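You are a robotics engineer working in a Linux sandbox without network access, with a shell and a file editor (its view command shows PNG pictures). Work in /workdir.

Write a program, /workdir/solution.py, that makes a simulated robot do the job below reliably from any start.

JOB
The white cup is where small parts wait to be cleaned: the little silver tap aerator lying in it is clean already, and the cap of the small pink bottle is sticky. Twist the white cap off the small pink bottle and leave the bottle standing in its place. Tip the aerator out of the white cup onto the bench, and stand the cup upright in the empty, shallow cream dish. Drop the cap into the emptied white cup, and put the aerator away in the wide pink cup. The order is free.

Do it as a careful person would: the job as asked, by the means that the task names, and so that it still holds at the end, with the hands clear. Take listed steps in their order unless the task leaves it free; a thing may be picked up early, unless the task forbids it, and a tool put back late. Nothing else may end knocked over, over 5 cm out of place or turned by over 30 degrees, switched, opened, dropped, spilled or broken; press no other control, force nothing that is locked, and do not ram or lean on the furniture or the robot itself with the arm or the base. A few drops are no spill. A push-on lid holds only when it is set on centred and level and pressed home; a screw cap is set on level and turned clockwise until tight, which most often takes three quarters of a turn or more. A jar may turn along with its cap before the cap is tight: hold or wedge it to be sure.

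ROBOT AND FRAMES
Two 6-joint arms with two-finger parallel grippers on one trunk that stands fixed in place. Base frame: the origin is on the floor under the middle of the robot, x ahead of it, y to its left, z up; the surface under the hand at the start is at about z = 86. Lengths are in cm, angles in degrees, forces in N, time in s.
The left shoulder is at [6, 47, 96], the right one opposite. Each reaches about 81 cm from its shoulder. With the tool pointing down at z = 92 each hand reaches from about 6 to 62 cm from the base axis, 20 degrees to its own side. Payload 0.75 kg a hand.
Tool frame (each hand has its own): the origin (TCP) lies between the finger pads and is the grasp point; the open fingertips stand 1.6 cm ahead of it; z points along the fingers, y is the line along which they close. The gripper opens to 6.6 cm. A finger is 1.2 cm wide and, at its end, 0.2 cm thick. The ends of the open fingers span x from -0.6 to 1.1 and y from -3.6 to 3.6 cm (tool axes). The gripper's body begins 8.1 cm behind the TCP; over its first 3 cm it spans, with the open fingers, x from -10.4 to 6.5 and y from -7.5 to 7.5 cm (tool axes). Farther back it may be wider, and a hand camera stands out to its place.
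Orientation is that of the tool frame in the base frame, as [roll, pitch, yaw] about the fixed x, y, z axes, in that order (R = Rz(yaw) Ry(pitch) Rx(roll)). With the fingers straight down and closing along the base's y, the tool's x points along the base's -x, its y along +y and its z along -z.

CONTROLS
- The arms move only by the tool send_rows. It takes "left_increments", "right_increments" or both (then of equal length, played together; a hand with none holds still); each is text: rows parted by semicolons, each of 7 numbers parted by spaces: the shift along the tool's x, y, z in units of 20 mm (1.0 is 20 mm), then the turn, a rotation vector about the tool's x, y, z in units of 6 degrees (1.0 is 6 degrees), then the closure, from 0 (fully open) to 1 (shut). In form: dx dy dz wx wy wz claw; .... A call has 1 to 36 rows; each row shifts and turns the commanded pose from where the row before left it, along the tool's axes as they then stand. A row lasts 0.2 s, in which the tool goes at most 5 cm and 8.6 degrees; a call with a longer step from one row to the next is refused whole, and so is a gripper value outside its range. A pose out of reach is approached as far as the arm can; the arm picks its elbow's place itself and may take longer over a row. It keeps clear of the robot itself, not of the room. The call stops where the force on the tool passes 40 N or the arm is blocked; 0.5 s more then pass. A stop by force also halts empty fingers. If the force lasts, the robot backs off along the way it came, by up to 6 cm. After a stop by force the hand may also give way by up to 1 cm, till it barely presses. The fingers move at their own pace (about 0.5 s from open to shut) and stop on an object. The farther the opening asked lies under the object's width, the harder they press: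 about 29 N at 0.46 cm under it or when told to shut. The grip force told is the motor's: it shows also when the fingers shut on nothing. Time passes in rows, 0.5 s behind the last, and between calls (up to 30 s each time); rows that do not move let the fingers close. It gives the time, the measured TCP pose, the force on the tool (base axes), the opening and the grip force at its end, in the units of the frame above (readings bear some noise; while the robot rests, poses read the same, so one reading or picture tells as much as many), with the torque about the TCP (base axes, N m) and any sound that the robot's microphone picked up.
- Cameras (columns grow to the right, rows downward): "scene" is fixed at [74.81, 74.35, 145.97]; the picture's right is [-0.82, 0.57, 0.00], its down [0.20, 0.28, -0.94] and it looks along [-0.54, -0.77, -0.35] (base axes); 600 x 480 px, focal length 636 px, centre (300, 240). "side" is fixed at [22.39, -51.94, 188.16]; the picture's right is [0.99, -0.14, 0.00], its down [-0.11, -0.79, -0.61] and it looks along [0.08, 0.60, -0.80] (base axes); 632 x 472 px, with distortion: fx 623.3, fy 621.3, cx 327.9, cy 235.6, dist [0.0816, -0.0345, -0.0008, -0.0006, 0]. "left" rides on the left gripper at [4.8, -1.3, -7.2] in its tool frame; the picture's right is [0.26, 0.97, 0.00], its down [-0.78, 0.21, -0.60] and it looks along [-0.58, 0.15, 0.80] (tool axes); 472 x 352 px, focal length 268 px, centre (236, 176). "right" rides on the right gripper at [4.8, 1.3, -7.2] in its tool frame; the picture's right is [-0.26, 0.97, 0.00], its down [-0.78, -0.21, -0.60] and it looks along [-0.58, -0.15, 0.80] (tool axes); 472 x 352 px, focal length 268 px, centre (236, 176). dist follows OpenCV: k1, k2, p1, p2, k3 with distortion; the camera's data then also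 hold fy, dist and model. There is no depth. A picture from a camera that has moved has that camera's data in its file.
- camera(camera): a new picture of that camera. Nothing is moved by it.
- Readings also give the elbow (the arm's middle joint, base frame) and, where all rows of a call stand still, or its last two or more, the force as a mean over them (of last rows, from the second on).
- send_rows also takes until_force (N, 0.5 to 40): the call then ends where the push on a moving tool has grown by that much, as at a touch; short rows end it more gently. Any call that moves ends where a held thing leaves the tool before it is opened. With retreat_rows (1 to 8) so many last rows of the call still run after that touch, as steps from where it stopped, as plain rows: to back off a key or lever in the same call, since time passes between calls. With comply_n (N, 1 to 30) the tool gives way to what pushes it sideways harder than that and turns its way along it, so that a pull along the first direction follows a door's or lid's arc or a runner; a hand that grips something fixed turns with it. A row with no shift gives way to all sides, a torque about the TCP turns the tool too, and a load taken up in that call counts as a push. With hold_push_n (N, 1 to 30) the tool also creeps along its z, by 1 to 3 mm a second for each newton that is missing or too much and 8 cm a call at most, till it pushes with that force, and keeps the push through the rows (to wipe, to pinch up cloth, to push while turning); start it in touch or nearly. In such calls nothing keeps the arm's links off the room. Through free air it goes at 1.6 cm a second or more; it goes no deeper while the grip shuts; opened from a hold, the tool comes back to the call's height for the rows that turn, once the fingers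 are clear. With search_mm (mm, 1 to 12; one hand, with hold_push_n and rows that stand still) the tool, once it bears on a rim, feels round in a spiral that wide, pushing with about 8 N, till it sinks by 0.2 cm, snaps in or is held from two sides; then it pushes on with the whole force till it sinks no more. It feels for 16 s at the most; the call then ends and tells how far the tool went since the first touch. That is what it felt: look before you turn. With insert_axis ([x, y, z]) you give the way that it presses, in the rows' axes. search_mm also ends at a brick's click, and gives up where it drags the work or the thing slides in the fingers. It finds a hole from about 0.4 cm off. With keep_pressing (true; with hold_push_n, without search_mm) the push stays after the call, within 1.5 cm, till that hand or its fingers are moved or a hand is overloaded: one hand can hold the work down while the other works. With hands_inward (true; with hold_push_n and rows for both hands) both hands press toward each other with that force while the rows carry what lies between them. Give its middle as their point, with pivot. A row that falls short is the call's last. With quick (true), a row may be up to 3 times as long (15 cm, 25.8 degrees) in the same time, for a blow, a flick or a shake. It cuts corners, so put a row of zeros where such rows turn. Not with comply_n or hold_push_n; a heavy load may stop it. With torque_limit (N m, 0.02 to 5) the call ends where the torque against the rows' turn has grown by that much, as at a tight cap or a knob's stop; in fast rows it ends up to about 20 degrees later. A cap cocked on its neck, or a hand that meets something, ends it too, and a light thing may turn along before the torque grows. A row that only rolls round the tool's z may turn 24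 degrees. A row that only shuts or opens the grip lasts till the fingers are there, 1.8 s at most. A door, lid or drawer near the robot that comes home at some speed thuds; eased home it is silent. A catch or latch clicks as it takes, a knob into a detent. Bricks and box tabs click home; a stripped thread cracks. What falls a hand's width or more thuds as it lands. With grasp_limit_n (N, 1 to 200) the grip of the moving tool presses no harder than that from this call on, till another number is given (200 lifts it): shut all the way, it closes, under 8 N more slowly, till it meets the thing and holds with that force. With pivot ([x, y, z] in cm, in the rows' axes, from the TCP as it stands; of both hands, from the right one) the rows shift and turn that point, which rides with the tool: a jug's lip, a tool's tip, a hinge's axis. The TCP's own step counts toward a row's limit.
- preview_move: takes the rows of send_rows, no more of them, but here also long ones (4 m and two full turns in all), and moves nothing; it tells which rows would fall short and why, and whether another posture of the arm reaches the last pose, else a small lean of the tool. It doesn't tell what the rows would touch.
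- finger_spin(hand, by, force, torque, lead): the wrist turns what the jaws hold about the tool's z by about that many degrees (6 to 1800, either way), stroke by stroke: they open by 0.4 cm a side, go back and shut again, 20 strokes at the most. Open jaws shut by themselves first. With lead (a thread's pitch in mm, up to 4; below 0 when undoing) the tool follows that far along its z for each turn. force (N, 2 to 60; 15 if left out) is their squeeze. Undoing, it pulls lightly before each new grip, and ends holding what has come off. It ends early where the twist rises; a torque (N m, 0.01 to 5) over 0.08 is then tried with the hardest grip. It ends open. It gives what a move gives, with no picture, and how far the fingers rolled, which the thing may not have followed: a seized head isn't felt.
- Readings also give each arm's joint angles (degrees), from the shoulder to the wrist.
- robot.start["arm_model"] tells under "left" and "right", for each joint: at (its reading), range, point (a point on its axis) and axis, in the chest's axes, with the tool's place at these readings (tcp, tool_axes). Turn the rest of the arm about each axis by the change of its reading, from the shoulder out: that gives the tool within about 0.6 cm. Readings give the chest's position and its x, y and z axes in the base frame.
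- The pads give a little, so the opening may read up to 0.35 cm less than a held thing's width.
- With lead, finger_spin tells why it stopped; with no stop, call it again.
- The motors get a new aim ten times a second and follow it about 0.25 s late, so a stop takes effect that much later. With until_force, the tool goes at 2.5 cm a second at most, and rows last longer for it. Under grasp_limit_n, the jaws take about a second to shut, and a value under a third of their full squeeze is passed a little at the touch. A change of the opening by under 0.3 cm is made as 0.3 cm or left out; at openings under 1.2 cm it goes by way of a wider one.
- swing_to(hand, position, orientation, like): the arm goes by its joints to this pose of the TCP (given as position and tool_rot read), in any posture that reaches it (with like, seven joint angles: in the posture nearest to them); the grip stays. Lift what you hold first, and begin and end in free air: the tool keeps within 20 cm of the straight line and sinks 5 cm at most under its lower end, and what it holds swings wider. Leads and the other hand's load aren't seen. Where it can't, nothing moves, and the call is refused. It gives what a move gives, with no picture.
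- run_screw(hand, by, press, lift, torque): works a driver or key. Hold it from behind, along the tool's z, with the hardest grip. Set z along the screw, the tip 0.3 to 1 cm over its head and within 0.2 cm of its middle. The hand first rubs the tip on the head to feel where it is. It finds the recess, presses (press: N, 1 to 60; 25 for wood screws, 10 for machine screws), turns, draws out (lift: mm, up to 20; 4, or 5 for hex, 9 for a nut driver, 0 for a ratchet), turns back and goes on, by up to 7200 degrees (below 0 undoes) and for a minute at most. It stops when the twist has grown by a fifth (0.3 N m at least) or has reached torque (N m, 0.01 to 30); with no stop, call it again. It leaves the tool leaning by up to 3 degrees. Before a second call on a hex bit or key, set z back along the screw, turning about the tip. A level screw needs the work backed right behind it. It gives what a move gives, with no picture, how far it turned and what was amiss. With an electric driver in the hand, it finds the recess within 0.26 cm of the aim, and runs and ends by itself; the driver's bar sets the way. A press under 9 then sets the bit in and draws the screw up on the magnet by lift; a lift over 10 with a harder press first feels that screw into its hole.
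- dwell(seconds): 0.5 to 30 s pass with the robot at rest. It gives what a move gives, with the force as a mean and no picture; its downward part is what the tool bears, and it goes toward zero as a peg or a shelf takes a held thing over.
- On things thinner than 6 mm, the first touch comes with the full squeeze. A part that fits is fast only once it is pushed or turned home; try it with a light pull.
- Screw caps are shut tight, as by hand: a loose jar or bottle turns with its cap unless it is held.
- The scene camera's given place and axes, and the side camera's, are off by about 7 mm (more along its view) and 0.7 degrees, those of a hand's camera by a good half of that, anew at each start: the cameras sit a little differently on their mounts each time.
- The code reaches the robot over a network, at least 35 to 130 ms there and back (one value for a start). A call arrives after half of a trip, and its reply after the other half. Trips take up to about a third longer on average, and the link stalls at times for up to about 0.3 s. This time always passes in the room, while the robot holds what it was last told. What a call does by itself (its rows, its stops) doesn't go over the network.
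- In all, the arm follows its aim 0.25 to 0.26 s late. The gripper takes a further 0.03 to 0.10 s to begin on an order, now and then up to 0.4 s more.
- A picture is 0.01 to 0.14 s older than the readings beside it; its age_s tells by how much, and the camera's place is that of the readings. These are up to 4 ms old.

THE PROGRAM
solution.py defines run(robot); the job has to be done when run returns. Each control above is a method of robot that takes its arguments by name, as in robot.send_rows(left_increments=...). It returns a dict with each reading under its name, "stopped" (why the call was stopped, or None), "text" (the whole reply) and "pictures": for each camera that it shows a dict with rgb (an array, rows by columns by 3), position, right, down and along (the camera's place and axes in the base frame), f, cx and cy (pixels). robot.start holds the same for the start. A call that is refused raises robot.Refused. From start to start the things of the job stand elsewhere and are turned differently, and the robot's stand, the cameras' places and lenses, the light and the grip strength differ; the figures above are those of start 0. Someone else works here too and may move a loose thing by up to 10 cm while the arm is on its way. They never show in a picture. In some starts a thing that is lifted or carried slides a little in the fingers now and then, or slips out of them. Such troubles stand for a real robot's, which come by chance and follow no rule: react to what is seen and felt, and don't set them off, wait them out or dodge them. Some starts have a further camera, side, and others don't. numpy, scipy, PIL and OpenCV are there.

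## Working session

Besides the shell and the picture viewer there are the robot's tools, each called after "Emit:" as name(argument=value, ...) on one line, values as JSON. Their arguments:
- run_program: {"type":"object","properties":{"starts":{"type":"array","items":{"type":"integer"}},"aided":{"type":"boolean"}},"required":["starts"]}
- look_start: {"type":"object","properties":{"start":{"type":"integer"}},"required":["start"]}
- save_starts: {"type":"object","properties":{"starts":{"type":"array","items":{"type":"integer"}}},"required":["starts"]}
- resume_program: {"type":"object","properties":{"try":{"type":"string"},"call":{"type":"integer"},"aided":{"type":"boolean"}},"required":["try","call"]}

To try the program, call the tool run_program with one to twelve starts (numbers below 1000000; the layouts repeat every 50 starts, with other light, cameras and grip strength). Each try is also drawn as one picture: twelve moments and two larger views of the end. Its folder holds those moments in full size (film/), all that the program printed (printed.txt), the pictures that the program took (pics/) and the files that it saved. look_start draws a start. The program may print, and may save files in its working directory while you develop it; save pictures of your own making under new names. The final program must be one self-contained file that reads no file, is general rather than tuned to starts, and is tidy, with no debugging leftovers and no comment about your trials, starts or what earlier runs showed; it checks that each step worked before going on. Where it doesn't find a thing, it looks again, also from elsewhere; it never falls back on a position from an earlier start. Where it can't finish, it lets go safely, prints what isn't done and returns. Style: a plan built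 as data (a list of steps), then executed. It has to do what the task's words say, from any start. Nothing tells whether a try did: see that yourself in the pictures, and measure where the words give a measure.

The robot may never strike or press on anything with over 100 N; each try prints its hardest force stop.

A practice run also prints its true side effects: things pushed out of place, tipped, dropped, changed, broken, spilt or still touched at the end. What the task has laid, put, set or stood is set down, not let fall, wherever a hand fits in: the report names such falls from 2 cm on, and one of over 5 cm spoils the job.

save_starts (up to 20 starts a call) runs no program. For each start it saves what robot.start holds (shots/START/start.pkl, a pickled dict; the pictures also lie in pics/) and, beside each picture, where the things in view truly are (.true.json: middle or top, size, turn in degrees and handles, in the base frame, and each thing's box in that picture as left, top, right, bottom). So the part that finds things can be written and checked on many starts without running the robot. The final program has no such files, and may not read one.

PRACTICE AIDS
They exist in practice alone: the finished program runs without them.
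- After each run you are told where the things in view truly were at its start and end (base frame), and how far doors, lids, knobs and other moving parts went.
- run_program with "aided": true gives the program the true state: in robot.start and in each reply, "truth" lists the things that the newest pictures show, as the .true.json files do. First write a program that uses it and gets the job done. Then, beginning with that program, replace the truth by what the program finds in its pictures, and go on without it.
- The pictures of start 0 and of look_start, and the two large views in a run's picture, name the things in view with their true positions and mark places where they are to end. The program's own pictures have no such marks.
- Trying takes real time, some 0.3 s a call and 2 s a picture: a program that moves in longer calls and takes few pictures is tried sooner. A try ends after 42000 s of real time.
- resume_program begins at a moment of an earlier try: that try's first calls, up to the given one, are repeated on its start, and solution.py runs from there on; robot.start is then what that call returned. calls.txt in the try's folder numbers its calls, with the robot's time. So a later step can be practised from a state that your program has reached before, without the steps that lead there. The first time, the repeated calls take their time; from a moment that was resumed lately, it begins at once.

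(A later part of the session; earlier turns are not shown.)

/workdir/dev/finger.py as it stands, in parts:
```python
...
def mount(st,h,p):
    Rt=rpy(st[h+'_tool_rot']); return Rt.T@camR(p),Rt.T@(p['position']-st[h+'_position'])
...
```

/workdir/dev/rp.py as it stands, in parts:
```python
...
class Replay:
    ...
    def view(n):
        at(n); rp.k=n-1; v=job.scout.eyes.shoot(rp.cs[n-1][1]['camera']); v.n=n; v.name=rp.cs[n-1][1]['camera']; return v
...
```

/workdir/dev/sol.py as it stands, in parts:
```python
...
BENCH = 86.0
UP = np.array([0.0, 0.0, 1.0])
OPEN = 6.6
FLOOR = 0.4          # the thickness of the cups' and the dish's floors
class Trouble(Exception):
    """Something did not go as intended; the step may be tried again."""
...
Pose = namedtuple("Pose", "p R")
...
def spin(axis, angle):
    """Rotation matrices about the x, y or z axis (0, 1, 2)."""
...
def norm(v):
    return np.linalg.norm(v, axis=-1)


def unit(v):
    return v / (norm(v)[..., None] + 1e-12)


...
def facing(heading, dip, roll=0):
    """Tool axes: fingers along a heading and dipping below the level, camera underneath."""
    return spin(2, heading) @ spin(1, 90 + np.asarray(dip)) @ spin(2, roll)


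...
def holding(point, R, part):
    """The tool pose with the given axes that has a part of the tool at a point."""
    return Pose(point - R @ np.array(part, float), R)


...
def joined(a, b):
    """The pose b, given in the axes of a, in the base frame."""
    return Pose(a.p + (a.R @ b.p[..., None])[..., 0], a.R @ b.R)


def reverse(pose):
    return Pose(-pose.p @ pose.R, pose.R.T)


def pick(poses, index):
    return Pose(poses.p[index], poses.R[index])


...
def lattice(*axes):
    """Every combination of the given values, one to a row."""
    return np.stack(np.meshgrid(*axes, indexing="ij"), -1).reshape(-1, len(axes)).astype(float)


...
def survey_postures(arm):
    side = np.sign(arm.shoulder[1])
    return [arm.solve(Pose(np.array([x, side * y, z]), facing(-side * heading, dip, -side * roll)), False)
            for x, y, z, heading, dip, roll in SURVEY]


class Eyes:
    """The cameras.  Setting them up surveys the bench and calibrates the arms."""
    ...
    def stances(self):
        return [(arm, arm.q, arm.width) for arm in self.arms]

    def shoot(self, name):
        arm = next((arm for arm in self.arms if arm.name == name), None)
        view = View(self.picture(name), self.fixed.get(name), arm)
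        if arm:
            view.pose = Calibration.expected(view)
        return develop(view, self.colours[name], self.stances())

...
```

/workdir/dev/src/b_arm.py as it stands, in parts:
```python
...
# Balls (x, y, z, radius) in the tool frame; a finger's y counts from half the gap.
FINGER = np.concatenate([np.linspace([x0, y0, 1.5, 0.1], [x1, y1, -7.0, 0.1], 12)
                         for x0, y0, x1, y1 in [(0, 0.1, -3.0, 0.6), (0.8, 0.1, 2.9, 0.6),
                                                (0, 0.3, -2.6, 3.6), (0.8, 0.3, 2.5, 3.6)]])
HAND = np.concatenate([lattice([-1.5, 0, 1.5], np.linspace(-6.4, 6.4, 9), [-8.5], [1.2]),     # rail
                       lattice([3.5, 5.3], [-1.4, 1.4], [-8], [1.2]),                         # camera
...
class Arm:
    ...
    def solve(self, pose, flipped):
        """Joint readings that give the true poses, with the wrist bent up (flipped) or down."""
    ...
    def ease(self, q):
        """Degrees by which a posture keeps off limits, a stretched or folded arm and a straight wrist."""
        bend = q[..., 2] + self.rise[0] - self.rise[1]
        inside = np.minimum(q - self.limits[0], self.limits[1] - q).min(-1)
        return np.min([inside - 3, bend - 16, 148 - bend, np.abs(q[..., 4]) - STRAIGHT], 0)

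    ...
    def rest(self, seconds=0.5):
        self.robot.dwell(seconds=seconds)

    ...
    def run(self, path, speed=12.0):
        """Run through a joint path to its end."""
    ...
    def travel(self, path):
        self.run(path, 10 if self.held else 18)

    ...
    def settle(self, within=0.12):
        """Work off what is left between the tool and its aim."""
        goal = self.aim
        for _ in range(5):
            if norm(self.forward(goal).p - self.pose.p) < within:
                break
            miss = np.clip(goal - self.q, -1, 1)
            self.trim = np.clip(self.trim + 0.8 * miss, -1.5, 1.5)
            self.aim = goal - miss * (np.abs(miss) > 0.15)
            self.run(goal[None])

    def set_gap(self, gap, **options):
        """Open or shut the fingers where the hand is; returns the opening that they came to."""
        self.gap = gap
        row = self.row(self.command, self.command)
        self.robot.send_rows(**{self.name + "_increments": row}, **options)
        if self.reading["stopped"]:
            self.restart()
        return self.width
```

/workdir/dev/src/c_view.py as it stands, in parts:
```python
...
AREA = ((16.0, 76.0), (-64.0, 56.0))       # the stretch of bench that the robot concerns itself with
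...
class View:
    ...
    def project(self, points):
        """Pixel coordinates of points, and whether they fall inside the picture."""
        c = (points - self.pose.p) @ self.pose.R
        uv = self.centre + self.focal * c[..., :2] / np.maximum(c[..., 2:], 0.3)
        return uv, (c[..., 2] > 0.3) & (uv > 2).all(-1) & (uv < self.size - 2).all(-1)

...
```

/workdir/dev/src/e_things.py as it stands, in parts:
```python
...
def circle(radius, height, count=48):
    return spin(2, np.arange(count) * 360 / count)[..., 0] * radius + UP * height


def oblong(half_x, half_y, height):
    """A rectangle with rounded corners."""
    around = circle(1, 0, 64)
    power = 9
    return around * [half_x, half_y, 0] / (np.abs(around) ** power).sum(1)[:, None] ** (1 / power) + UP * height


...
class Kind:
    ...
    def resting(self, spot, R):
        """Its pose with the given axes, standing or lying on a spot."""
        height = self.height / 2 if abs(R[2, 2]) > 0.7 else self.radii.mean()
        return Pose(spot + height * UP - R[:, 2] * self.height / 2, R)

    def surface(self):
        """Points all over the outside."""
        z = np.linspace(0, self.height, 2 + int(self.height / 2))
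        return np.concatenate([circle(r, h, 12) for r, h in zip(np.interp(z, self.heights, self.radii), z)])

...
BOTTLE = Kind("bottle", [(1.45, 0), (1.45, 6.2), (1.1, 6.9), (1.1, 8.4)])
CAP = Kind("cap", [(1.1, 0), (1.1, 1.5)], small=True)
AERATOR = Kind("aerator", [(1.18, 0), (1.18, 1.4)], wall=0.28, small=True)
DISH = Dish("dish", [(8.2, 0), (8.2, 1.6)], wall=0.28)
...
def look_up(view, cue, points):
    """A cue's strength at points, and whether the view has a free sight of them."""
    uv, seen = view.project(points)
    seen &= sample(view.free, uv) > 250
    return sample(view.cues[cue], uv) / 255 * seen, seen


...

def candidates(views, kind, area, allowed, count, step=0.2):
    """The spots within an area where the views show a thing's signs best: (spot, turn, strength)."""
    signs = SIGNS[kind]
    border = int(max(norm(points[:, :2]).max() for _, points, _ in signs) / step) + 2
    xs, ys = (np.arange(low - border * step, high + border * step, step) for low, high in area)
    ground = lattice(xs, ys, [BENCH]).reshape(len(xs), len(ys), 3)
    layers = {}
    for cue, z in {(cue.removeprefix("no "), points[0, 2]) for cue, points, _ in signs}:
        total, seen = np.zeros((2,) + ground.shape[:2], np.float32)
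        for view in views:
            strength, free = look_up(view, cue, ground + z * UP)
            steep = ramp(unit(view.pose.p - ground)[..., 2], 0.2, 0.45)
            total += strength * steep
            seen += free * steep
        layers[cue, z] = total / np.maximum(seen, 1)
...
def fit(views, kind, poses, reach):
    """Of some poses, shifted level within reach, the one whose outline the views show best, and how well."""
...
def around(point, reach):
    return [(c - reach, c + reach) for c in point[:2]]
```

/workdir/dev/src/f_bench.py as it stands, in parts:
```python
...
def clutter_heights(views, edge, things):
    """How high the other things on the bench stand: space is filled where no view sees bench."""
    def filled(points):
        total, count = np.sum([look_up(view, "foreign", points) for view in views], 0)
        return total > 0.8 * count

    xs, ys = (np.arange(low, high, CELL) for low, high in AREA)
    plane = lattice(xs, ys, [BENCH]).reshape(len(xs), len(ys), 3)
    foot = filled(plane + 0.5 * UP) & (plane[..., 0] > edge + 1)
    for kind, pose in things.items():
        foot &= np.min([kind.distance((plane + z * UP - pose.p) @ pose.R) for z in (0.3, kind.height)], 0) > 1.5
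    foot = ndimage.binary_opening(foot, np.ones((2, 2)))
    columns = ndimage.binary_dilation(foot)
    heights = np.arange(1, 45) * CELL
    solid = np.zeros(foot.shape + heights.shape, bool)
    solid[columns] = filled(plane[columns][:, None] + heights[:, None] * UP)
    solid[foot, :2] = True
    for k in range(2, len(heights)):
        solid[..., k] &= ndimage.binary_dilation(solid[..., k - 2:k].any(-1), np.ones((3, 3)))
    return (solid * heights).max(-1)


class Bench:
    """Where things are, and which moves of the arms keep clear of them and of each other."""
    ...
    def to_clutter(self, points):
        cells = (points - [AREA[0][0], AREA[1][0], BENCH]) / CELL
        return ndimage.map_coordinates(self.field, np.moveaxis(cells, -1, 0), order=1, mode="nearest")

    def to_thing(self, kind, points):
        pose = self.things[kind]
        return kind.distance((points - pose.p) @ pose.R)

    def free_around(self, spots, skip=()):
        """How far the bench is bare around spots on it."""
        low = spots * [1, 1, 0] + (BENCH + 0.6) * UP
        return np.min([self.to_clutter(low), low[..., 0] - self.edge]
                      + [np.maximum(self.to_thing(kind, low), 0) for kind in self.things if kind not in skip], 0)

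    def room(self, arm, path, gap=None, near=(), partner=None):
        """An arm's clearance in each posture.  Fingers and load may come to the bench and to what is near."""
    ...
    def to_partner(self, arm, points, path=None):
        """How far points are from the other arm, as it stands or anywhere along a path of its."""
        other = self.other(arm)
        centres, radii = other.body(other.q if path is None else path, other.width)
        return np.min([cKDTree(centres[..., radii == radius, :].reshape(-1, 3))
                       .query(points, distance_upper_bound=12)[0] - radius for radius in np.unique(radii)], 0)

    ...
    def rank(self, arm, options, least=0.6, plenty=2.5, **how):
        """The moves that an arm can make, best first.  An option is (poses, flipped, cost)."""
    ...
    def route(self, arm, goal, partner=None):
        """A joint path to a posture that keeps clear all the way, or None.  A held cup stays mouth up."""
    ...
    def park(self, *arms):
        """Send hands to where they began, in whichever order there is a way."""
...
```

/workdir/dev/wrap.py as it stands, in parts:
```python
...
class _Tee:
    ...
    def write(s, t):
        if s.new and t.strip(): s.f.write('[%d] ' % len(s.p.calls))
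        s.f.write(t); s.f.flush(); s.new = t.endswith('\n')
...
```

```bash
cd /workdir/dev; cat src/i_job.py; cat e8.py; cat wrap.py
```

```text
# ----------------------------------------------------------------------------- the work

PAD = np.array([0.3, 0.0, 0.3])        # where the fingers take the cup, in the tool frame
TIP = np.array([0.4, 0.0, 1.6])        # the middle between the fingertips
LEANS = (0, 15, -15, 30, -30, 42)      # of a hand that works from above, about the line it closes along
PITCH = 0.3                            # by which a cap rises in a turn


def from_above(heading, lean):
    return facing(heading, 90 - lean)


def backed_off(pose, back, up):
    """The pose drawn back along its heading and raised."""
    return Pose(pose.p + spin(2, bearing(pose.R[:, 2])) @ [-back, 0, up], pose.R)


class Job:
    def __init__(self, robot):
        self.robot = Link(robot)
        self.left, self.right = self.arms = [Arm(self.robot, name) for name in ("left", "right")]

    def survey(self):
        self.scout = Scout(self.robot, self.arms)
        self.bench, self.things = self.scout.bench, self.scout.bench.things

    # --- what the steps have in common

    def set_out(self, arm, options, what, focus, radius, **how):
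        """Take a hand to the start of its best move; the other one, if free, goes to watch."""
        helper = self.bench.other(arm)
        free = helper.gap == OPEN
        move, way = self.bench.plan(arm, options, what, partner=helper.home if free else None, **how)
        coming = np.concatenate([move.path[::2], move.path[-1:], way[::2]])
        if free and not self.scout.watch(helper, focus(move), radius, coming):
            self.bench.park(helper)
        arm.travel(way)
        return move

    def approach(self, arm, kind, options, what, **how):
        """Set out for a move at a thing and see that it is still there.  Returns the move's poses."""
        for _ in range(4):
            planned = self.things[kind]
            top = kind.middle(planned) + kind.height / 2 * UP
            move = self.set_out(arm, options(planned), what, lambda move: top, 0.8 * kind.radius, **how)
            arm.settle()
            found = self.scout.find(kind)
            shift = kind.middle(found) - kind.middle(planned)
            if norm(shift) < 0.7 and abs(found.R[:, 2] @ planned.R[:, 2]) > 0.9:
                return Pose(move.poses.p + shift, move.poses.R)
        raise Trouble(f"the {kind.name} keeps moving")

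    def grasp(self, arm, kind, force):
        """Shut the fingers on a thing, and check by their opening that it is between them."""
        width = arm.set_gap(0, grasp_limit_n=force)
        if not min(2 * kind.radii.min(), kind.height) - 0.5 < width < 2 * kind.radius + 0.5:
            raise Trouble(f"the {arm.name} hand missed the {kind.name}")

    def take(self, arm, kind, force):
        self.grasp(arm, kind, force)
        arm.held, arm.grip = kind, joined(reverse(arm.pose), self.things.pop(kind))

    def let_go(self, arm, gap):
        self.things[arm.held] = joined(arm.pose, arm.grip)
        arm.held = None
        arm.set_gap(gap)

    # --- the white cup

    def take_cup(self):
        arm = self.right

        def options(cup):
            for heading, (dip, height, cost) in itertools.product(HEADINGS, [(22, 4.3, 0), (28, 4.2, 0.7), (35, 4, 2)]):
                grip = holding(cup.p + height * UP, facing(heading, dip), PAD)
                yield line([backed_off(grip, 5.5, 1.2), grip]), True, cost

        arm.trace(self.approach(arm, WHITE_CUP, options, "take the white cup", near=[WHITE_CUP]))
        arm.settle()
        self.take(arm, WHITE_CUP, 14)
        arm.straight(raised(arm.target, 2))

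    def tipping(self, dip, sense):
        """Poses, heading along x, that roll the held cup over with its lip low above the origin."""
        grip = self.right.grip
        rolls = np.linspace(0, 165, 56)
        R = facing(0, np.interp(rolls, [0, 60], [np.degrees(np.arcsin(-grip.R[2, 2])), dip]), sense * rolls)
        tilt = np.degrees(np.arccos(np.clip((R @ grip.R)[:, 2, 2], -1, 1)))
        rims = [circle(radius, height) for radius, height in zip(WHITE_CUP.radii, WHITE_CUP.heights)]
        cup = carried(grip, np.concatenate(rims)) @ inverse(R)
        balls = hand_balls(self.right.width)
        hand = (balls[:, :3] @ inverse(R))[..., 2] - balls[:, 3]
        height = np.maximum(0.2 - cup[..., 2].min(1), 0.45 - hand.min(1)) + 1.5 * ramp(tilt, 95, 70)
        sliding = np.argmin(np.abs(tilt - 108))
        lip = cup[sliding, cup[sliding, :, 2].argmin()]
        return Pose(height[:, None] * UP - lip * [1, 1, 0], R), sliding, height[sliding] + lip[2]

    def tip_out(self):
        arm = self.right
        if arm.held is not WHITE_CUP:
            self.take_cup()
        spots = lattice(np.arange(24, 56, 2.5), np.arange(-44, 20, 2.5), [BENCH])
        free = self.bench.free_around(spots)
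        worth = np.minimum(free, 8) / 2 + np.minimum(spots[:, 0] - self.bench.edge, 16) / 3 - norm(spots - arm.pose.p) / 40
        best = [k for k in np.argsort(-worth) if free[k] > 3.5][:30]
        rolls = [self.tipping(dip, sense) for dip in (31, 36) for sense in (1, -1)]

        def options():
            for k, heading, (poses, sliding, drop) in itertools.product(best, HEADINGS[::2], rolls):
                poses = joined(Pose(spots[k], spin(2, heading)), poses)
                out = unit((poses.R[sliding] @ arm.grip.R)[:, 2] * [1, 1, 0])
                run_out = self.bench.free_around(spots[k] + np.arange(2, 9, 2)[:, None] * out)
                yield poses, True, 3 * drop - worth[k] - np.minimum(run_out, 5).mean() / 2 - out[0]

        def lip(move):
            cup = joined(pick(move.poses, -10), arm.grip)
            return (cup.p + cup.R[:, 2] * WHITE_CUP.height) * [1, 1, 0] + BENCH * UP

        move = self.set_out(arm, options(), "tip the white cup", lip, 4)
        slow = np.argmax((move.poses.R @ arm.grip.R)[:, 2, 2] < np.cos(np.radians(95)))
        arm.run(move.path[:slow], 4)
        arm.settle()
        arm.rest(1.5)
        arm.run(move.path[slow:], 0.5)
        arm.rest(1.5)
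        away = 3.5 * UP - 2 * (arm.target.R @ arm.grip.R)[:, 2] * [1, 1, 0]
        arm.straight(Pose(arm.target.p + away, arm.target.R), 1.5)
        arm.trace(Pose(move.poses.p[::-1] + away, move.poses.R[::-1]), 8)
        self.things[AERATOR] = Pose(lip(move), np.eye(3))
        self.scout.find(AERATOR)

    def stand_cup(self):
        arm = self.right
        if arm.held is not WHITE_CUP:
            self.take_cup()

        def options(dish):
            for heading in HEADINGS:
                place = joined(Pose(dish.p + FLOOR * UP, spin(2, heading)), reverse(arm.grip))
                yield line([raised(place, 3.5), place]), True, 0

        arm.trace(self.approach(arm, DISH, options, "stand the white cup in the dish", near=[DISH]), 2.5)
        self.let_go(arm, OPEN)
        self.things[WHITE_CUP] = Pose(self.things[WHITE_CUP].p * [1, 1, 0] + (BENCH + FLOOR) * UP, np.eye(3))
        arm.straight(backed_off(arm.target, 5, 2))
        self.scout.find(WHITE_CUP)

    # --- small things

    def pinches(self, kind, pose):
        """Ways to come down on a small thing, which lies on a face or on its side."""
        middle, axis = kind.middle(pose), pose.R[:, 2]
        flat = abs(axis[2]) > 0.7
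        height = kind.height / 2 if flat else kind.radius
        for heading, lean in itertools.product(HEADINGS if flat else bearing(axis) + np.arange(4) * 90, LEANS):
            R = from_above(heading, lean)
            depth = (height - 0.25 - 0.5 * np.sin(np.radians(abs(lean)))) / -R[2, 2]
            grip = holding(middle, R, TIP - [0, 0, depth])
            yield line([moved(grip, [0, 0, -5]), grip]), False, abs(lean) / 20 + (not flat) * abs(R[:, 0] @ axis)

    def pick_up(self, arm, kind):
        gap = 2 * kind.radius + 1.8
        poses = self.approach(arm, kind, lambda pose: self.pinches(kind, pose), f"pick up the {kind.name}",
                              near=[kind], gap=gap)
        arm.set_gap(gap)
        arm.trace(pick(poses, slice(-1)))
        arm.settle()
        arm.trace(pick(poses, slice(-1, None)), 2)
        self.take(arm, kind, 15)
        arm.straight(raised(arm.target, 3))

    def dips(self, arm, kind, cup, pose):
        """Ways to reach into a cup with a small thing, each as deep as the fingers fit."""
        finger = hand_balls(arm.width + 0.6 if arm.held else 3)[:2 * len(FINGER), :3]
        points = np.concatenate([finger, carried(arm.grip, kind.surface()) if arm.held else [TIP + 0.3 * UP]])
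        rim, depths = pose.p + cup.height * UP, np.arange(-3.5, cup.height, 0.2)
        for lean in LEANS:
            R = from_above(0, lean)
            inside = (points - TIP + depths[:, None, None] * UP) @ R.T + cup.height * UP
            depth = depths[np.argmax(cup.distance(inside).min(1) < 0.25) - 1]
            for heading in HEADINGS:
                R = from_above(heading, lean)
                yield (line([holding(rim, R, TIP - [0, 0, d]) for d in (-3.5, depth)]), False,
                       abs(lean) / 20 + depth * R[2, 2] / 2)

    def put_in(self, arm, cup):
        kind = arm.held
        poses = self.approach(arm, cup, lambda pose: self.dips(arm, kind, cup, pose), f"reach into the {cup.name}",
                              near=[cup])
        arm.trace(poses, 3)
        self.let_go(arm, arm.width + 0.8)
        arm.rest()
        arm.trace(pick(poses, slice(None, None, -1)))
        arm.set_gap(OPEN)
        del self.things[kind]
        self.scout.find(cup)

    def hand_over(self, arm):
        """Set a small thing down where the other hand can pick it up."""
        kind, taker = arm.held, self.bench.other(arm)
        load = joined(arm.target, arm.grip)
        middle = kind.middle(load)
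        height = kind.height / 2 if abs(load.R[2, 2]) > 0.7 else kind.radius
        spots = lattice(np.arange(22, 46, 1.5), np.arange(-12, 12.1, 1.5), [BENCH])
        free = self.bench.free_around(spots)
        far = np.max([norm(spots - one.shoulder) for one in self.arms], 0)
        worth = np.minimum(free, 6) - np.maximum(far - 54, 0) / 3

        def options():
            for k, heading in itertools.product(np.argsort(-worth)[:12], HEADINGS):
                turn = spin(2, heading)
                place = Pose(spots[k] + (height + 0.05) * UP + turn @ (arm.target.p - middle), turn @ arm.target.R)
                yield line([raised(place, 4), place]), False, -worth[k]

        move = self.set_out(arm, options(), f"set down the {kind.name}", lambda move: move.poses.p[-1], 2)
        arm.run(move.path[:-1], 4)
        arm.settle()
        arm.run(move.path[-1:], 2)
        self.let_go(arm, arm.width + 1)
        arm.straight(moved(arm.target, [0, 0, -5]))
        arm.set_gap(OPEN)
        self.scout.find(kind)

    def bring(self, kind, cup):
        """Get a small thing into a cup, by way of the bench if the other hand does that better."""
        def best(arm, options, **how):
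            return self.bench.rank(arm, options, partner=self.bench.other(arm).home, **how)[:1]

        def depth(arm):
            moves = best(arm, self.dips(arm, kind, cup, self.things[cup]), near=[cup])
            return max((-carried(move.poses, TIP[None])[-1, 0, 2] for move in moves), default=-np.inf)

        arm = next((arm for arm in self.arms if arm.held is kind), None)
        better = max(self.arms, key=lambda one: depth(one) + 0.7 * (one is arm))
        if arm is None:
            can = best(better, self.pinches(kind, self.things[kind]), near=[kind], gap=4.2)
            arm = better if can else self.bench.other(better)
            self.pick_up(arm, kind)
        if arm is not better:
            self.hand_over(arm)
            self.pick_up(better, kind)
        self.put_in(better, cup)

    # --- the bottle

    def hold_bottle(self):
        def options(bottle):
            for heading, (dip, cost) in itertools.product(range(-90, 41, 5), [(12, 0), (16, 1.5)]):
                grip = holding(bottle.p + 4.8 * UP, facing(heading, dip), [0.35, 0, 0.7])
                yield line([backed_off(grip, 3.5, 1.5), grip]), True, cost + abs(heading + 35) / 40

        self.left.trace(self.approach(self.left, BOTTLE, options, "hold the bottle", near=[BOTTLE], plenty=1.4))
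        self.left.settle()
        self.grasp(self.left, BOTTLE, 28)

    def strokes(self, bottle):
        """Ways to come down on the cap and turn it anticlockwise."""
        for sweep, lean, heading in itertools.product((90, 70, 50, 35), (0, 10, -10, 20, -20, 30, -30), HEADINGS):
            turned = np.arange(0, sweep + 1, 5)
            grip = bottle.p + (7.75 + PITCH * turned[:, None] / 360) * UP
            turn = holding(grip, from_above(heading + turned, lean), TIP - [0, 0, 0.5])
            yield chained(line([raised(pick(turn, 0), 3.5), pick(turn, 0)]), turn), False, abs(lean) / 25 - sweep / 60

    def comes_loose(self):
        """Pull lightly on the cap; tells whether it follows without the bottle."""
        arm, start = self.right, self.right.target
        apart = arm.pose.p[2] - self.left.pose.p[2]
        for pull in (0.6, 1.2):
            arm.straight(raised(start, pull), 2)
            if arm.pose.p[2] - self.left.pose.p[2] - apart < pull - 0.4 or arm.width < CAP.radius:
                return False
        return True

    def uncap(self):
        arm = self.right
        self.hold_bottle()
        poses = self.approach(arm, BOTTLE, self.strokes, "turn the cap", near=[BOTTLE], gap=3.2, least=0.5, plenty=0.8)
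        top = poses.p[:, 2].argmin()
        down, stroke = pick(poses, slice(top + 1)), pick(poses, slice(top, None))
        sweep = norm(rotvec(stroke.R[0].T @ stroke.R[-1]))
        arm.set_gap(3.4)
        arm.trace(down)
        for count in range(1, int(1100 / sweep)):
            arm.settle()
            self.grasp(arm, CAP, 28)
            arm.trace(stroke, 5)
            grip = joined(reverse(arm.pose), Pose(self.things[BOTTLE].p + 7.1 * UP, np.eye(3)))
            if self.comes_loose():
                break
            arm.straight(pick(stroke, -1), 2)
            arm.set_gap(3.2)
            arm.trace(pick(stroke, slice(None, None, -1)), 8)
        else:
            raise Trouble("the cap does not come off")
        arm.held, arm.grip = CAP, grip
        arm.straight(raised(arm.target, 3))
        self.left.set_gap(OPEN)
        self.left.straight(backed_off(self.left.target, 4, 1.5))

_locate = Scout.locate
def locate(self, kind, views, area, floor=BENCH):
    if kind not in (AERATOR, CAP): return _locate(self, kind, views, area, floor)
    t = _true(kind)
    if abs(t['tilt'] - 90) < 40: print('ON SIDE', t)
    R = np.eye(3) if abs(t['tilt'] - 90) > 40 else spin(2, t['yaw']) @ spin(1, 90)
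    return Pose(np.array(t['centre']) - R[:, 2] * kind.height / 2, R), 1
Scout.locate = locate
_loose = Job.comes_loose
def loose(self):
    a, b = self.right.pose.p[2], self.left.pose.p[2]; f = self.robot.reading['right_ft_force']; print('  turned', self.right.pose.p - self.right.target.p, self.right.width, self.robot.reading['right_wrist_torque'], f)
    r = _loose(self)
    print('  pull', r, round(self.right.pose.p[2] - a, 2), round(self.left.pose.p[2] - b, 2), self.right.width, self.robot.reading['right_ft_force'], _tell(CAP), _tell(BOTTLE))
    return r
Job.comes_loose = loose

def run(robot):
    job = Job(robot); job.survey()
    job.tip_out()
    job.stand_cup()
    try: job.bring(AERATOR, PINK_CUP)
    except Trouble:
        for a in job.arms: a.held = None; a.set_gap(OPEN); a.straight(raised(a.target, 4))
    job.bench.park(*job.arms)
    job.uncap()
    job.bring(CAP, WHITE_CUP)
    job.bench.park(*job.arms)


# ---- development wrapper
import pickle as _pk, sys as _sys, time as _time, traceback as _tb, functools as _ft
np.set_printoptions(precision=2, suppress=True, linewidth=200, legacy='1.25')
_REPLAY = globals().get('_REPLAY')
_TRUE = {}
_NAMES = {'white cup': 'rinsing cup', 'pink cup': 'mixing cup', 'bottle': 'mini rose water bottle', 'dish': 'trinket dish',
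          'cap': 'mini rose water bottle cap', 'aerator': 'tap aerator'}
def _true(kind): return _TRUE.get(_NAMES[kind.name])
def _tell(kind):
    t = _true(kind)
    return t and '%s yaw %s tilt %s @%d' % (t['centre'], t['yaw'], t['tilt'], t['call'])
class _Proxy:
    def __init__(s, robot):
        s._r = robot; s.start = robot.start; s.Refused = robot.Refused; s.calls = []; s.old = []
        if _REPLAY:
            s.start, old = _pk.load(open('/workdir/runs/%s/calls.pkl' % _REPLAY[0], 'rb')); s.old = old[:_REPLAY[1]]
        for t in s.start.get('truth', []): _TRUE[t['name']] = dict(t, call=0)
    def __getattr__(s, name):
        f = getattr(s._r, name)
        def call(**kw):
            k = len(s.calls)
            if k < len(s.old):
                assert s.old[k][0] == name, ('replay diverged', k, s.old[k][0], name)
                r = s.old[k][2]
            else:
                try: r = f(**kw)
                except s.Refused as e: r = {'refused': str(e)}
            r = dict(r); r['truth'] = [t for t in r.get('truth', []) if t['name'] in _NAMES.values()]
            s.calls.append((name, kw, r))
            for t in r['truth']: _TRUE[t['name']] = dict(t, call=k + 1)
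            if r.get('stopped') or r.get('sound') or 'refused' in r: print('!!', name, r.get('stopped'), r.get('sound'), r.get('refused'))
            if 'refused' in r: raise s.Refused(r['refused'])
            return r
        return call
class _Tee:
    def __init__(s, proxy): s.f = open('out.txt', 'w'); s.p = proxy; s.new = True
    def write(s, t):
        if s.new and t.strip(): s.f.write('[%d] ' % len(s.p.calls))
        s.f.write(t); s.f.flush(); s.new = t.endswith('\n')
    def flush(s): pass
def _trace(cls, name, after=None, before=None):
    f = getattr(cls, name, None)
    if f is None: return
    @_ft.wraps(f)
    def g(*a, **k):
        if before: print(before(*a, **k))
        r = f(*a, **k)
        if after:
            t = after(r, *a, **k)
            if t: print(t)
        return r
    setattr(cls, name, g)
def _err(kind, pose):
    t = _true(kind)
    return t and '%s tilt %s @%d' % (kind.middle(pose) - t['centre'], t['tilt'], t['call'])
for _n in ('take_cup', 'tip_out', 'stand_cup', 'hand_over', 'uncap', 'hold_bottle', 'recover', 'review'):
    _trace(Job, _n, before=lambda *a, _n=_n, **k: '== ' + _n)
_trace(Job, 'pick_up', before=lambda j, arm, kind: '== pick_up %s %s' % (arm.name, kind.name))
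_trace(Job, 'put_in', before=lambda j, arm, cup: '== put_in %s %s' % (arm.name, cup.name))
_trace(Job, 'grasp', lambda r, j, arm, kind, force: ' grasp %s %s miss %s' % (arm.width, arm.reading[arm.name + '_grasp_force'], arm.pose.p - arm.target.p))
_trace(Job, 'let_go', before=lambda j, arm, gap: ' let go %s at %s w %s' % (arm.held.name, arm.held.middle(joined(arm.pose, arm.grip)), arm.width))
_trace(Bench, 'plan', lambda r, b, arm, o, what, **k: ' plan %s: %s room %.1f q %s at %s' % (arm.name, what, r[0].room, r[0].path[-1].round(), r[0].poses.p[-1].round(1)))
_trace(Scout, 'locate', lambda r, s, kind, views, *a, **k: '  locate %s %d views %s %s err %s' % (kind.name, len(views), r[0].p, np.round(r[1:], 2), _err(kind, r[0])))
_init = Trouble.__init__
def _shout(s, *a): _init(s, *a); print('TROUBLE', *a)
Trouble.__init__ = _shout
_inner = run
def run(robot):
    p = _Proxy(robot); old = _sys.stdout; _sys.stdout = _Tee(p); t0 = _time.time()
    try:
        _inner(p)
    except Exception:
        print(_tb.format_exc())
    finally:
        print('real', round(_time.time()-t0), 'cpu', round(_time.process_time()))
        _sys.stdout = old
        _pk.dump((p.start, p.calls), open('calls.pkl', 'wb'))
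        old.write(''.join(l[:120] for l in open('out.txt').readlines()[-2:]))
```

```bash
cd /workdir/dev; cat t17.py rp.py tr.py fake.py t10.py common.py
```

```text
from rp import *
import time
def stances(kind,spot,turn):
    if kind is DISH: return [Pose(spot,spin(2,turn+d)) for d in (-4,-2,0,2,4)]
    Rs=[np.eye(3)]+([spin(2,a)@spin(1,90) for a in range(0,180,15)] if kind.small else [])
    return [kind.resting(spot,R) for R in Rs]
def rate(job,kind,views,T,area,n=4):
    out=[]; c=np.array(T['centre']); fl=round(T['foot_top_z'][0],1) if not kind.small else 86
    allowed=(lambda g: job.bench.free_around(g,skip=[k for k in job.things if k.small or k is WHITE_CUP])>0.3) if kind.small else (lambda g: True)
    for spot,turn,st in candidates(views,kind,area,allowed,n):
        spot=spot*[1,1,0]+fl*UP
        seen=[v for v in views if look_up(v,'ridge',spot+kind.surface())[1].mean()>0.2]
        pose,sc=fit(seen,kind,stances(kind,spot,turn),0.75)
        out.append((norm((kind.middle(pose)-c)[:2]),st,sc,abs(pose.R[2,2])<.5,len(seen)))
    good=[o for o in out if o[0]<1]; bad=[o for o in out if o[0]>=1]
    return ('err %.2f st %.2f fit %.2f lying %d nv %d'%good[0] if good else 'MISSED')+(' | false st %.2f fit %.2f'%max(bad,key=lambda o:o[2]+o[1])[1:3] if bad else '')
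for run in sys.argv[1:]:
    job,view=surveyed(run); print('---',run); t=time.time()
    for kind in (WHITE_CUP,PINK_CUP,BOTTLE,DISH): print('survey',kind.name,rate(job,kind,job.scout.eyes.survey,job.true(kind,job.after),AREA))
    print(time.time()-t)
    txt=open(f'../runs/{run}/out.txt').read()
    for g in job.groups:
        line=[l for l in txt.split('\n') if l.startswith('[%d]   locate'%g[-1])]
        if not line: continue
        kind=[k for k in NAMES if ' locate '+k.name in line[0]][0]; T=job.true(kind,g[-1]); views=[view(n) for n in g]
        print(g[-1],kind.name,T['tilt'],rate(job,kind,views,T,around(T['centre'],12),6))
"""replay a logged run offline with the current sources"""
from off import *
from common import pics
class Done(BaseException): pass
class Replay:
    class Refused(Exception): pass
    def __init__(s,run,upto=None):
        s.start,s.cs=calls(run); s.k=0; s.upto=upto or len(s.cs)
    def __getattr__(s,name):
        if name.startswith('_'): raise AttributeError(name)
        def call(**kw):
            if s.k>=s.upto or s.cs[s.k][0]!=name: raise Done(s.k)
            s.k+=1; r=s.cs[s.k-1][2]
            if 'refused' in r: raise s.Refused(r['refused'])
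            return r
        return call
NAMES={WHITE_CUP:'rinsing cup',PINK_CUP:'mixing cup',BOTTLE:'mini rose water bottle',DISH:'trinket dish',CAP:'mini rose water bottle cap',AERATOR:'tap aerator'}
def surveyed(run):
    """job after the survey, plus a function giving the developed view of any camera call"""
    rp=Replay(run); job=Job(rp)
    import io,contextlib
    with contextlib.redirect_stdout(io.StringIO()): job.survey()
    job.after=rp.k
    def at(n):
        for nm,kw,r in rp.cs[:n]:
            if 'left_position' in r: job.robot.reading=r
    def view(n):
        at(n); rp.k=n-1; v=job.scout.eyes.shoot(rp.cs[n-1][1]['camera']); v.n=n; v.name=rp.cs[n-1][1]['camera']; return v
    def true(kind,n):
        ts=[t for r in [rp.start]+[c[2] for c in rp.cs[:n]] for t in r.get('truth',[]) if t['name']==NAMES[kind]]
        return ts[-1] if ts else None
    groups=[]
    for n,c,p in pics(run):
        if n>job.after:
            if groups and groups[-1][-1]==n-1: groups[-1].append(n)
            else: groups.append([n])
    job.at=at; job.true=true; job.groups=groups
    return job,view
# tr.py run name from to : truth trace of a thing with the arms' readings
import sys; from common import *
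run,name,a,b=sys.argv[1],sys.argv[2],int(sys.argv[3]),int(sys.argv[4])
st,cs=calls(run); last=None
for k in range(a,min(b,len(cs))+1):
    n,kw,r=cs[k-1]
    t=[(t['centre'],t['yaw'],t['tilt']) for t in r.get('truth',[]) if t['name'].endswith(name)]
    arm=sys.argv[5] if len(sys.argv)>5 else None
    line=(t, (np.round(r[arm+'_position'],2).tolist(),r[arm+'_finger_gap']) if arm and arm+'_position' in r else '')
    if line!=last and (t or line[1]): print(k,n[:6],''.join(x[0] for x in kw if 'incr' in x),r.get('clock'),*line)
    last=line
"""kinematic stand-in: plans on the known layouts without the simulator"""
from off import *
import time
class FakeRobot:
    class Refused(Exception): pass
    def __init__(s,start):
        s.start=start; s.r=dict(start); s.r.pop('pictures'); s.arms={}; s.n=0; s.rows=0
    def set(s,name,q):
        a=s.arms[name]; p=a.chain(q)[2]; s.r=dict(s.r)
        s.r[name+'_joint angles']=np.insert(q,2,0); s.r[name+'_position']=p.p; s.r[name+'_tool_rot']=Rotation.from_matrix(p.R).as_euler('xyz',degrees=True); s.r['stopped']=None
        return s.r
    def dwell(s,**k): s.r['stopped']=None; return s.r
    def swing_to(s,hand,**k): return s.set(hand,s.arms[hand].aim)
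    def send_rows(s,**k):
        s.n+=1
        for n,a in s.arms.items():
            if n+'_increments' in k:
                s.rows+=k[n+'_increments'].count(';')+1
                s.set(n,a.aim); s.r[n+'_finger_gap']=max(a.gap,s.blocked(a))
        return s.r
    def blocked(s,a): return 0
def heights():
    if not os.path.exists('heights.pkl'):
        start,arms,cal=pickle.load(open('/tmp/cal3.pkl','rb'))
        views=[cal.views[2+13*a+k] for a in (0,1) for k in [0,2,3,4,7,8,9,11]]
        for v in views: v.cues['foreign']=cv2.dilate(v.cues['foreign'],np.ones((5,5)))
        T=truth(3); pickle.dump(clutter_heights(views,26,things_of(T)),open('heights.pkl','wb'))
    return pickle.load(open('heights.pkl','rb'))
NAMES={WHITE_CUP:'rinsing cup',PINK_CUP:'mixing cup',BOTTLE:'mini rose water bottle',DISH:'trinket dish'}
def things_of(T): return {k:Pose(np.array(T[n]['centre'][:2]+[86.]),spin(2,T[n]['yaw'] if k is DISH else 0)) for k,n in NAMES.items()}
def make(s,things=None):
    start,T=load(s); fr=FakeRobot(start); job=Job(fr); fr.arms={a.name:a for a in job.arms}
    for a in job.arms:
        sg=np.sign(a.shoulder[1]); R=np.array([[.26*sg,.97,0],[-.78,.21*sg,-.6],[-.58,.15*sg,.8]]).T
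        a.mount=Pose(np.array([4.8,-1.3*sg,-7.2]),rot(rotvec(R)))
    things=things or things_of(T); b=things_of(T)[BOTTLE].p
    H=ndimage.shift(heights(),((b[0]-40)/CELL,(b[1]+5)/CELL),order=0,mode='nearest')
    job.bench=Bench(job.arms,H,b[0]-14,things); job.things=things
    job.scout=Scout.__new__(Scout); job.scout.arms=job.arms; job.scout.bench=job.bench; job.scout.find=lambda kind,**k:things[kind]
    return job,fr
from fake import *
import io,contextlib
for s in map(int,sys.argv[1:]):
    job,fr=make(s); L,R=job.arms; t=time.time(); out=[]
    def grasp(arm,kind,force): fr.blocked=lambda a:{WHITE_CUP:5.5,BOTTLE:2.9,AERATOR:2.4,CAP:2.2}[kind] if a.gap==0 else 0; arm.set_gap(0)
    job.grasp=grasp
    plan=job.bench.plan
    def p(arm,o,what,**k):
        r=plan(arm,o,what,**k); e=r[0].poses.p[-1]
        out.append('%s:%s %.1f'%(arm.name[0],what.split()[0],r[0].room)+(' z%.1f'%(e[2]-1.6*-r[0].poses.R[-1][2,2]) if 'reach' in what else ' %s'%e[:2].round() if what[:3] in('tip','set') else ' n%d'%len(r[0].path) if 'turn' in what else '')); return r
    job.bench.plan=p
    try:
        job.tip_out(); job.stand_cup(); job.bring(AERATOR,PINK_CUP); job.uncap(); job.bring(CAP,WHITE_CUP); job.bench.park(L,R)
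    except Trouble as e: out.append('TROUBLE %s'%e)
    print(s,'; '.join(out),'| time',round(time.time()-t),fr.n,fr.rows,flush=True)
import pickle, json, glob, os, numpy as np, cv2
def load(s):
    d=pickle.load(open(f'/workdir/shots/{s}/start.pkl','rb'))
    T={}
    for f in glob.glob(f'/workdir/shots/{s}/pics/*.true.json'):
        for t in json.load(open(f))['things']:
            T.setdefault(t['name'],t)
    return d,T
def sheet(ims,cols,name,scale=1):
    h=max(i.shape[0] for i in ims); w=max(i.shape[1] for i in ims)
    rows=(len(ims)+cols-1)//cols
    S=np.zeros((rows*h,cols*w,3),np.uint8)
    for k,i in enumerate(ims):
        S[k//cols*h:k//cols*h+i.shape[0],k%cols*w:k%cols*w+i.shape[1]]=i
    if scale!=1: S=cv2.resize(S,None,fx=scale,fy=scale,interpolation=cv2.INTER_AREA if scale<1 else cv2.INTER_CUBIC)
    cv2.imwrite('/workdir/view/'+name,S[...,::-1])
def log(run): return pickle.load(open(glob.glob(f'/workdir/runs/{run}*/log.pkl')[0],'rb'))
def proj(p,P):
    P=np.asarray(P,float)-p['position']
    z=P@p['along']; x=P@p['right']/z; y=P@p['down']/z
    if 'dist' in p:
        k1,k2,p1,p2,k3=p['dist']; r=x*x+y*y; g=1+k1*r+k2*r*r+k3*r**3
        x,y=x*g+2*p1*x*y+p2*(r+2*x*x), y*g+p1*(r+2*y*y)+2*p2*x*y
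    return np.stack([p['cx']+p['f']*x,p['cy']+p.get('fy',p['f'])*y],-1)
def ring(c,r,z,n=60):
    a=np.linspace(0,2*np.pi,n); return np.stack([c[0]+r*np.cos(a),c[1]+r*np.sin(a),np.full(n,z)],1)
def poly(im,uv,col=(0,255,0),s=1):
    uv=np.clip(uv,-5000,5000)
    cv2.polylines(im,[np.round((uv*s-0.5)*16).astype(np.int32)],False,col,1,cv2.LINE_AA,4)
def calls(run): return pickle.load(open(sorted(glob.glob(f'/workdir/runs/{run}/calls.pkl'))[-1],'rb'))
def pics(run):
    return [(i+1,kw['camera'],r['pictures'][kw['camera']]) for i,(n,kw,r) in enumerate(calls(run)[1]) if n=='camera']
```

```bash
cd /workdir/dev; python3 - <<'EOF'
import re
def sub(path, old, new):
    s=open(path).read(); assert s.count(old)==1,(path,old,s.count(old)); open(path,'w').write(s.replace(old,new))

sub('src/b_arm.py','''FINGER = np.concatenate([np.linspace([x0, y0, 1.5, 0.1], [x1, y1, -7.0, 0.1], 12)
                         for x0, y0, x1, y1 in [(0, 0.1, -3.0, 0.6), (0.8, 0.1, 2.9, 0.6),
                                                (0, 0.3, -2.6, 3.6), (0.8, 0.3, 2.5, 3.6)]])
''','''FINGER = np.concatenate([np.linspace([*a, 0.1], [*b, 0.1], 7)
                         for edge in [((0, 0.1, 1.5), (-1.4, 0.3, -2.5), (-3.0, 0.6, -7)),
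                                      ((0.8, 0.1, 1.5), (1.8, 0.3, -2.5), (2.9, 0.6, -7)),
                                      ((0, 0.3, 1.5), (-1.2, 2.1, -2.5), (-2.6, 3.6, -7)),
                                      ((0.8, 0.3, 1.5), (1.6, 2.1, -2.5), (2.5, 3.6, -7))]
                         for a, b in zip(edge, edge[1:])])
''')
sub('src/b_arm.py','''            self.run(goal[None])

''','''            self.run(goal[None])
        self.relax()

    def relax(self):
        """Stop leading the joints, which would else creep on."""
        self.way = np.zeros(6)
        self.run(self.aim[None])

''')
sub('src/e_things.py','''    def surface(self):
        """Points all over the outside."""''','''    def stances(self, spot, turn):
        """The poses that it may have on a spot."""
        lying = [spin(2, heading) @ spin(1, 90) for heading in range(0, 180, 15)]
        return [self.resting(spot, R) for R in [np.eye(3)] + lying * self.small]

    def surface(self):
        """Points all over the outside."""''')
sub('src/e_things.py','''    def surface(self):
        return np.concatenate([oblong(''','''    def stances(self, spot, turn):
        return [Pose(spot, spin(2, turn + more)) for more in (-4, -2, 0, 2, 4)]

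    def covers(self, pose, points, margin=0.0):
        """Whether points lie over it, by a margin."""
        return (np.abs((points - pose.p) @ pose.R)[..., :2] < self.HALF - margin).all(-1)

    def surface(self):
        return np.concatenate([oblong(''')
sub('src/e_things.py','def candidates(views, kind, area, allowed, count, step=0.2):','def candidates(views, kind, area, floor, allowed, count, step=0.2):')
sub('src/e_things.py','ground = lattice(xs, ys, [BENCH]).reshape(len(xs), len(ys), 3)\n    layers','ground = lattice(xs, ys, [floor]).reshape(len(xs), len(ys), 3)\n    layers')
sub('src/f_bench.py','''(0.3, kind.height)], 0) > 1.5
''','''(0.3, kind.height)], 0) > 1.5
    foot &= ~DISH.covers(things[DISH], plane)
''')
sub('src/f_bench.py','''        return np.min([self.to_clutter(low), low[..., 0] - self.edge]
                      + [np.maximum(self.to_thing(kind, low), 0) for kind in self.things if kind not in skip], 0)
''','''        free = np.min([self.to_clutter(low), low[..., 0] - self.edge]
                      + [self.to_thing(kind, low) for kind in self.things if kind not in skip], 0)
        inside = [norm((spots - self.things[cup].p)[..., :2]) < cup.radius
                  for cup in (WHITE_CUP, PINK_CUP) if cup in self.things and cup not in skip]
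        return np.maximum(free, 0) * ~np.any([DISH.covers(self.things[DISH], spots)] + inside, 0)
''')
EOF
cat > src/h_scout.py <<'EOF'
HEADINGS = range(-180, 180, 10)
VANTAGES = [(50, 0), (62, 0), (75, 0), (88, 0), (100, 0), (25, 160), (25, -160), (45, 160), (45, -160)]   # dip, roll

# The score from which a thing is believed to be in a new place; less will do to confirm an old one.
SURE = {WHITE_CUP: 0.75, PINK_CUP: 0.75, BOTTLE: 0.72, DISH: 0.68, AERATOR: 0.55, CAP: 0.55}


class Scout:
    """Finds things, and keeps the bench's record of them up to date."""

    def __init__(self, robot, arms):
        self.arms = arms
        self.eyes = Eyes(robot, arms)
        self.things = {}
        for kind in (DISH, WHITE_CUP, PINK_CUP, BOTTLE):
            self.things[kind], score = self.locate(kind, self.eyes.survey, AREA)
            if score < SURE[kind]:
                raise Trouble(f"the {kind.name} is nowhere to be seen")
        heights = clutter_heights(self.eyes.survey, self.eyes.edge, self.things)
        self.bench = Bench(arms, heights, self.eyes.edge, self.things)

    def floor(self, kind, spot):
        """The height that a thing rests at on a spot."""
        return BENCH + FLOOR * (kind is not DISH and DISH.covers(self.things[DISH], spot))

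    def vacant(self, kind, spots):
        """Whether spots are not taken by something else."""
        free = np.ones(spots.shape[:-1], bool)
        for other, pose in self.things.items():
            if kind is not DISH and other not in (kind, DISH):
                free &= norm((spots - other.middle(pose))[..., :2]) > other.radii[0]
        return free & (self.bench.to_clutter(spots + 0.6 * UP) > 0) if kind.small else free

    def locate(self, kind, views, area):
        """The pose within an area that the views bear out best, and its score."""
        middle = np.append(np.mean(area, 1), BENCH)
        floor = self.floor(kind, middle) if kind is WHITE_CUP and kind in self.things else BENCH
        found = [(Pose(middle, np.eye(3)), 0)]
        for spot, turn, strength in candidates(views, kind, area, floor, lambda spots: self.vacant(kind, spots), 5):
            spot = np.append(spot[:2], self.floor(kind, spot))
            seeing = [view for view in views if look_up(view, "ridge", spot + kind.surface())[1].mean() > 0.2]
            pose, match = fit(seeing, kind, kind.stances(spot, turn), 0.75)
            found.append((pose, strength + match))
        return max(found, key=lambda one: one[1])

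    def watch(self, arm, point, radius, coming=None, besides=()):
        """Put a hand where its camera sees what is around a point.

        It keeps clear of the other arm's coming postures, the first of which is the one to see past."""
        sight = unit(arm.mount.R @ np.array([0, -0.4, 1]))
        targets = point + circle(radius, 0.5, 8)

        def options():
            for heading, (dip, roll), far in itertools.product(HEADINGS, VANTAGES, (26, 34, 42, 50, 58)):
                pose = holding(point, facing(heading, dip, roll), arm.mount.p + far * sight)
                back = -pose.R @ sight
                if arm.ease(arm.solve(pose, False)) > 0 and all(back @ unit(eye - point) < 0.85 for eye in besides):
                    rays = np.linspace(targets, point + far * back, 30)[1:]
                    clear = np.minimum(self.bench.to_clutter(rays),
                                       self.bench.to_partner(arm, rays, None if coming is None else coming[0]))
                    seen = (clear.min(0) > 0.5).mean()
                    if seen > 0.3:
                        yield pick(pose, None), False, far / 20 + 2 * (1 - back[2]) - 4 * seen

        for move in self.bench.rank(arm, options(), least=3, plenty=5, partner=coming)[:15]:
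            way = self.bench.route(arm, move.path[0])
            if way is not None:
                arm.travel(way)
                return True
        return False

    def shots(self, point):
        """New pictures from the cameras that have a point in view."""
        self.arms[0].rest()
        views = []
        for name, lens in self.eyes.lenses.items():
            pose = joined(lens.arm.pose, lens.arm.mount) if lens.arm else lens.pose
            there = joined(lens.pose, joined(reverse(pose), Pose(point, pose.R))).p
            if lens.project(there)[1] and unit(pose.p - point)[2] > 0.25:
                views.append(self.eyes.shoot(name))
        return views

    def looks(self, point, reach):
        """Ever more views with the area to search: from where the hands are, from elsewhere, and of the whole bench."""
        views = self.shots(point)
        yield views, around(point, reach)
        idle = [arm for arm in self.arms if arm.gap == OPEN]
        for arm in 2 * idle:
            if self.watch(arm, point, reach / 2, besides=[view.pose.p for view in views if view.arm]):
                views = views + self.shots(point)
                yield views, around(point, reach)
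        views = []
        for arm in idle:
            for q in survey_postures(arm):
                way = self.bench.route(arm, q) if self.bench.room(arm, q[None])[0] > 3 else None
                if way is not None:
                    arm.travel(way)
                    arm.rest()
                    views.append(self.eyes.shoot(arm.name))
            self.bench.park(arm)
        yield views + [self.eyes.shoot(name) for name in self.eyes.fixed], AREA

    def find(self, kind, reach=12):
        """Where a thing is now."""
        last = kind.middle(self.things[kind])
        for views, area in self.looks(last, reach):
            pose, score = self.locate(kind, views, area)
            if score > SURE[kind] * (0.65 if norm(kind.middle(pose) - last) < 0.7 else 1):
                self.things[kind] = pose
                return pose
        raise Trouble(f"the {kind.name} is nowhere to be seen")


EOF
```

```text
(no output)
```

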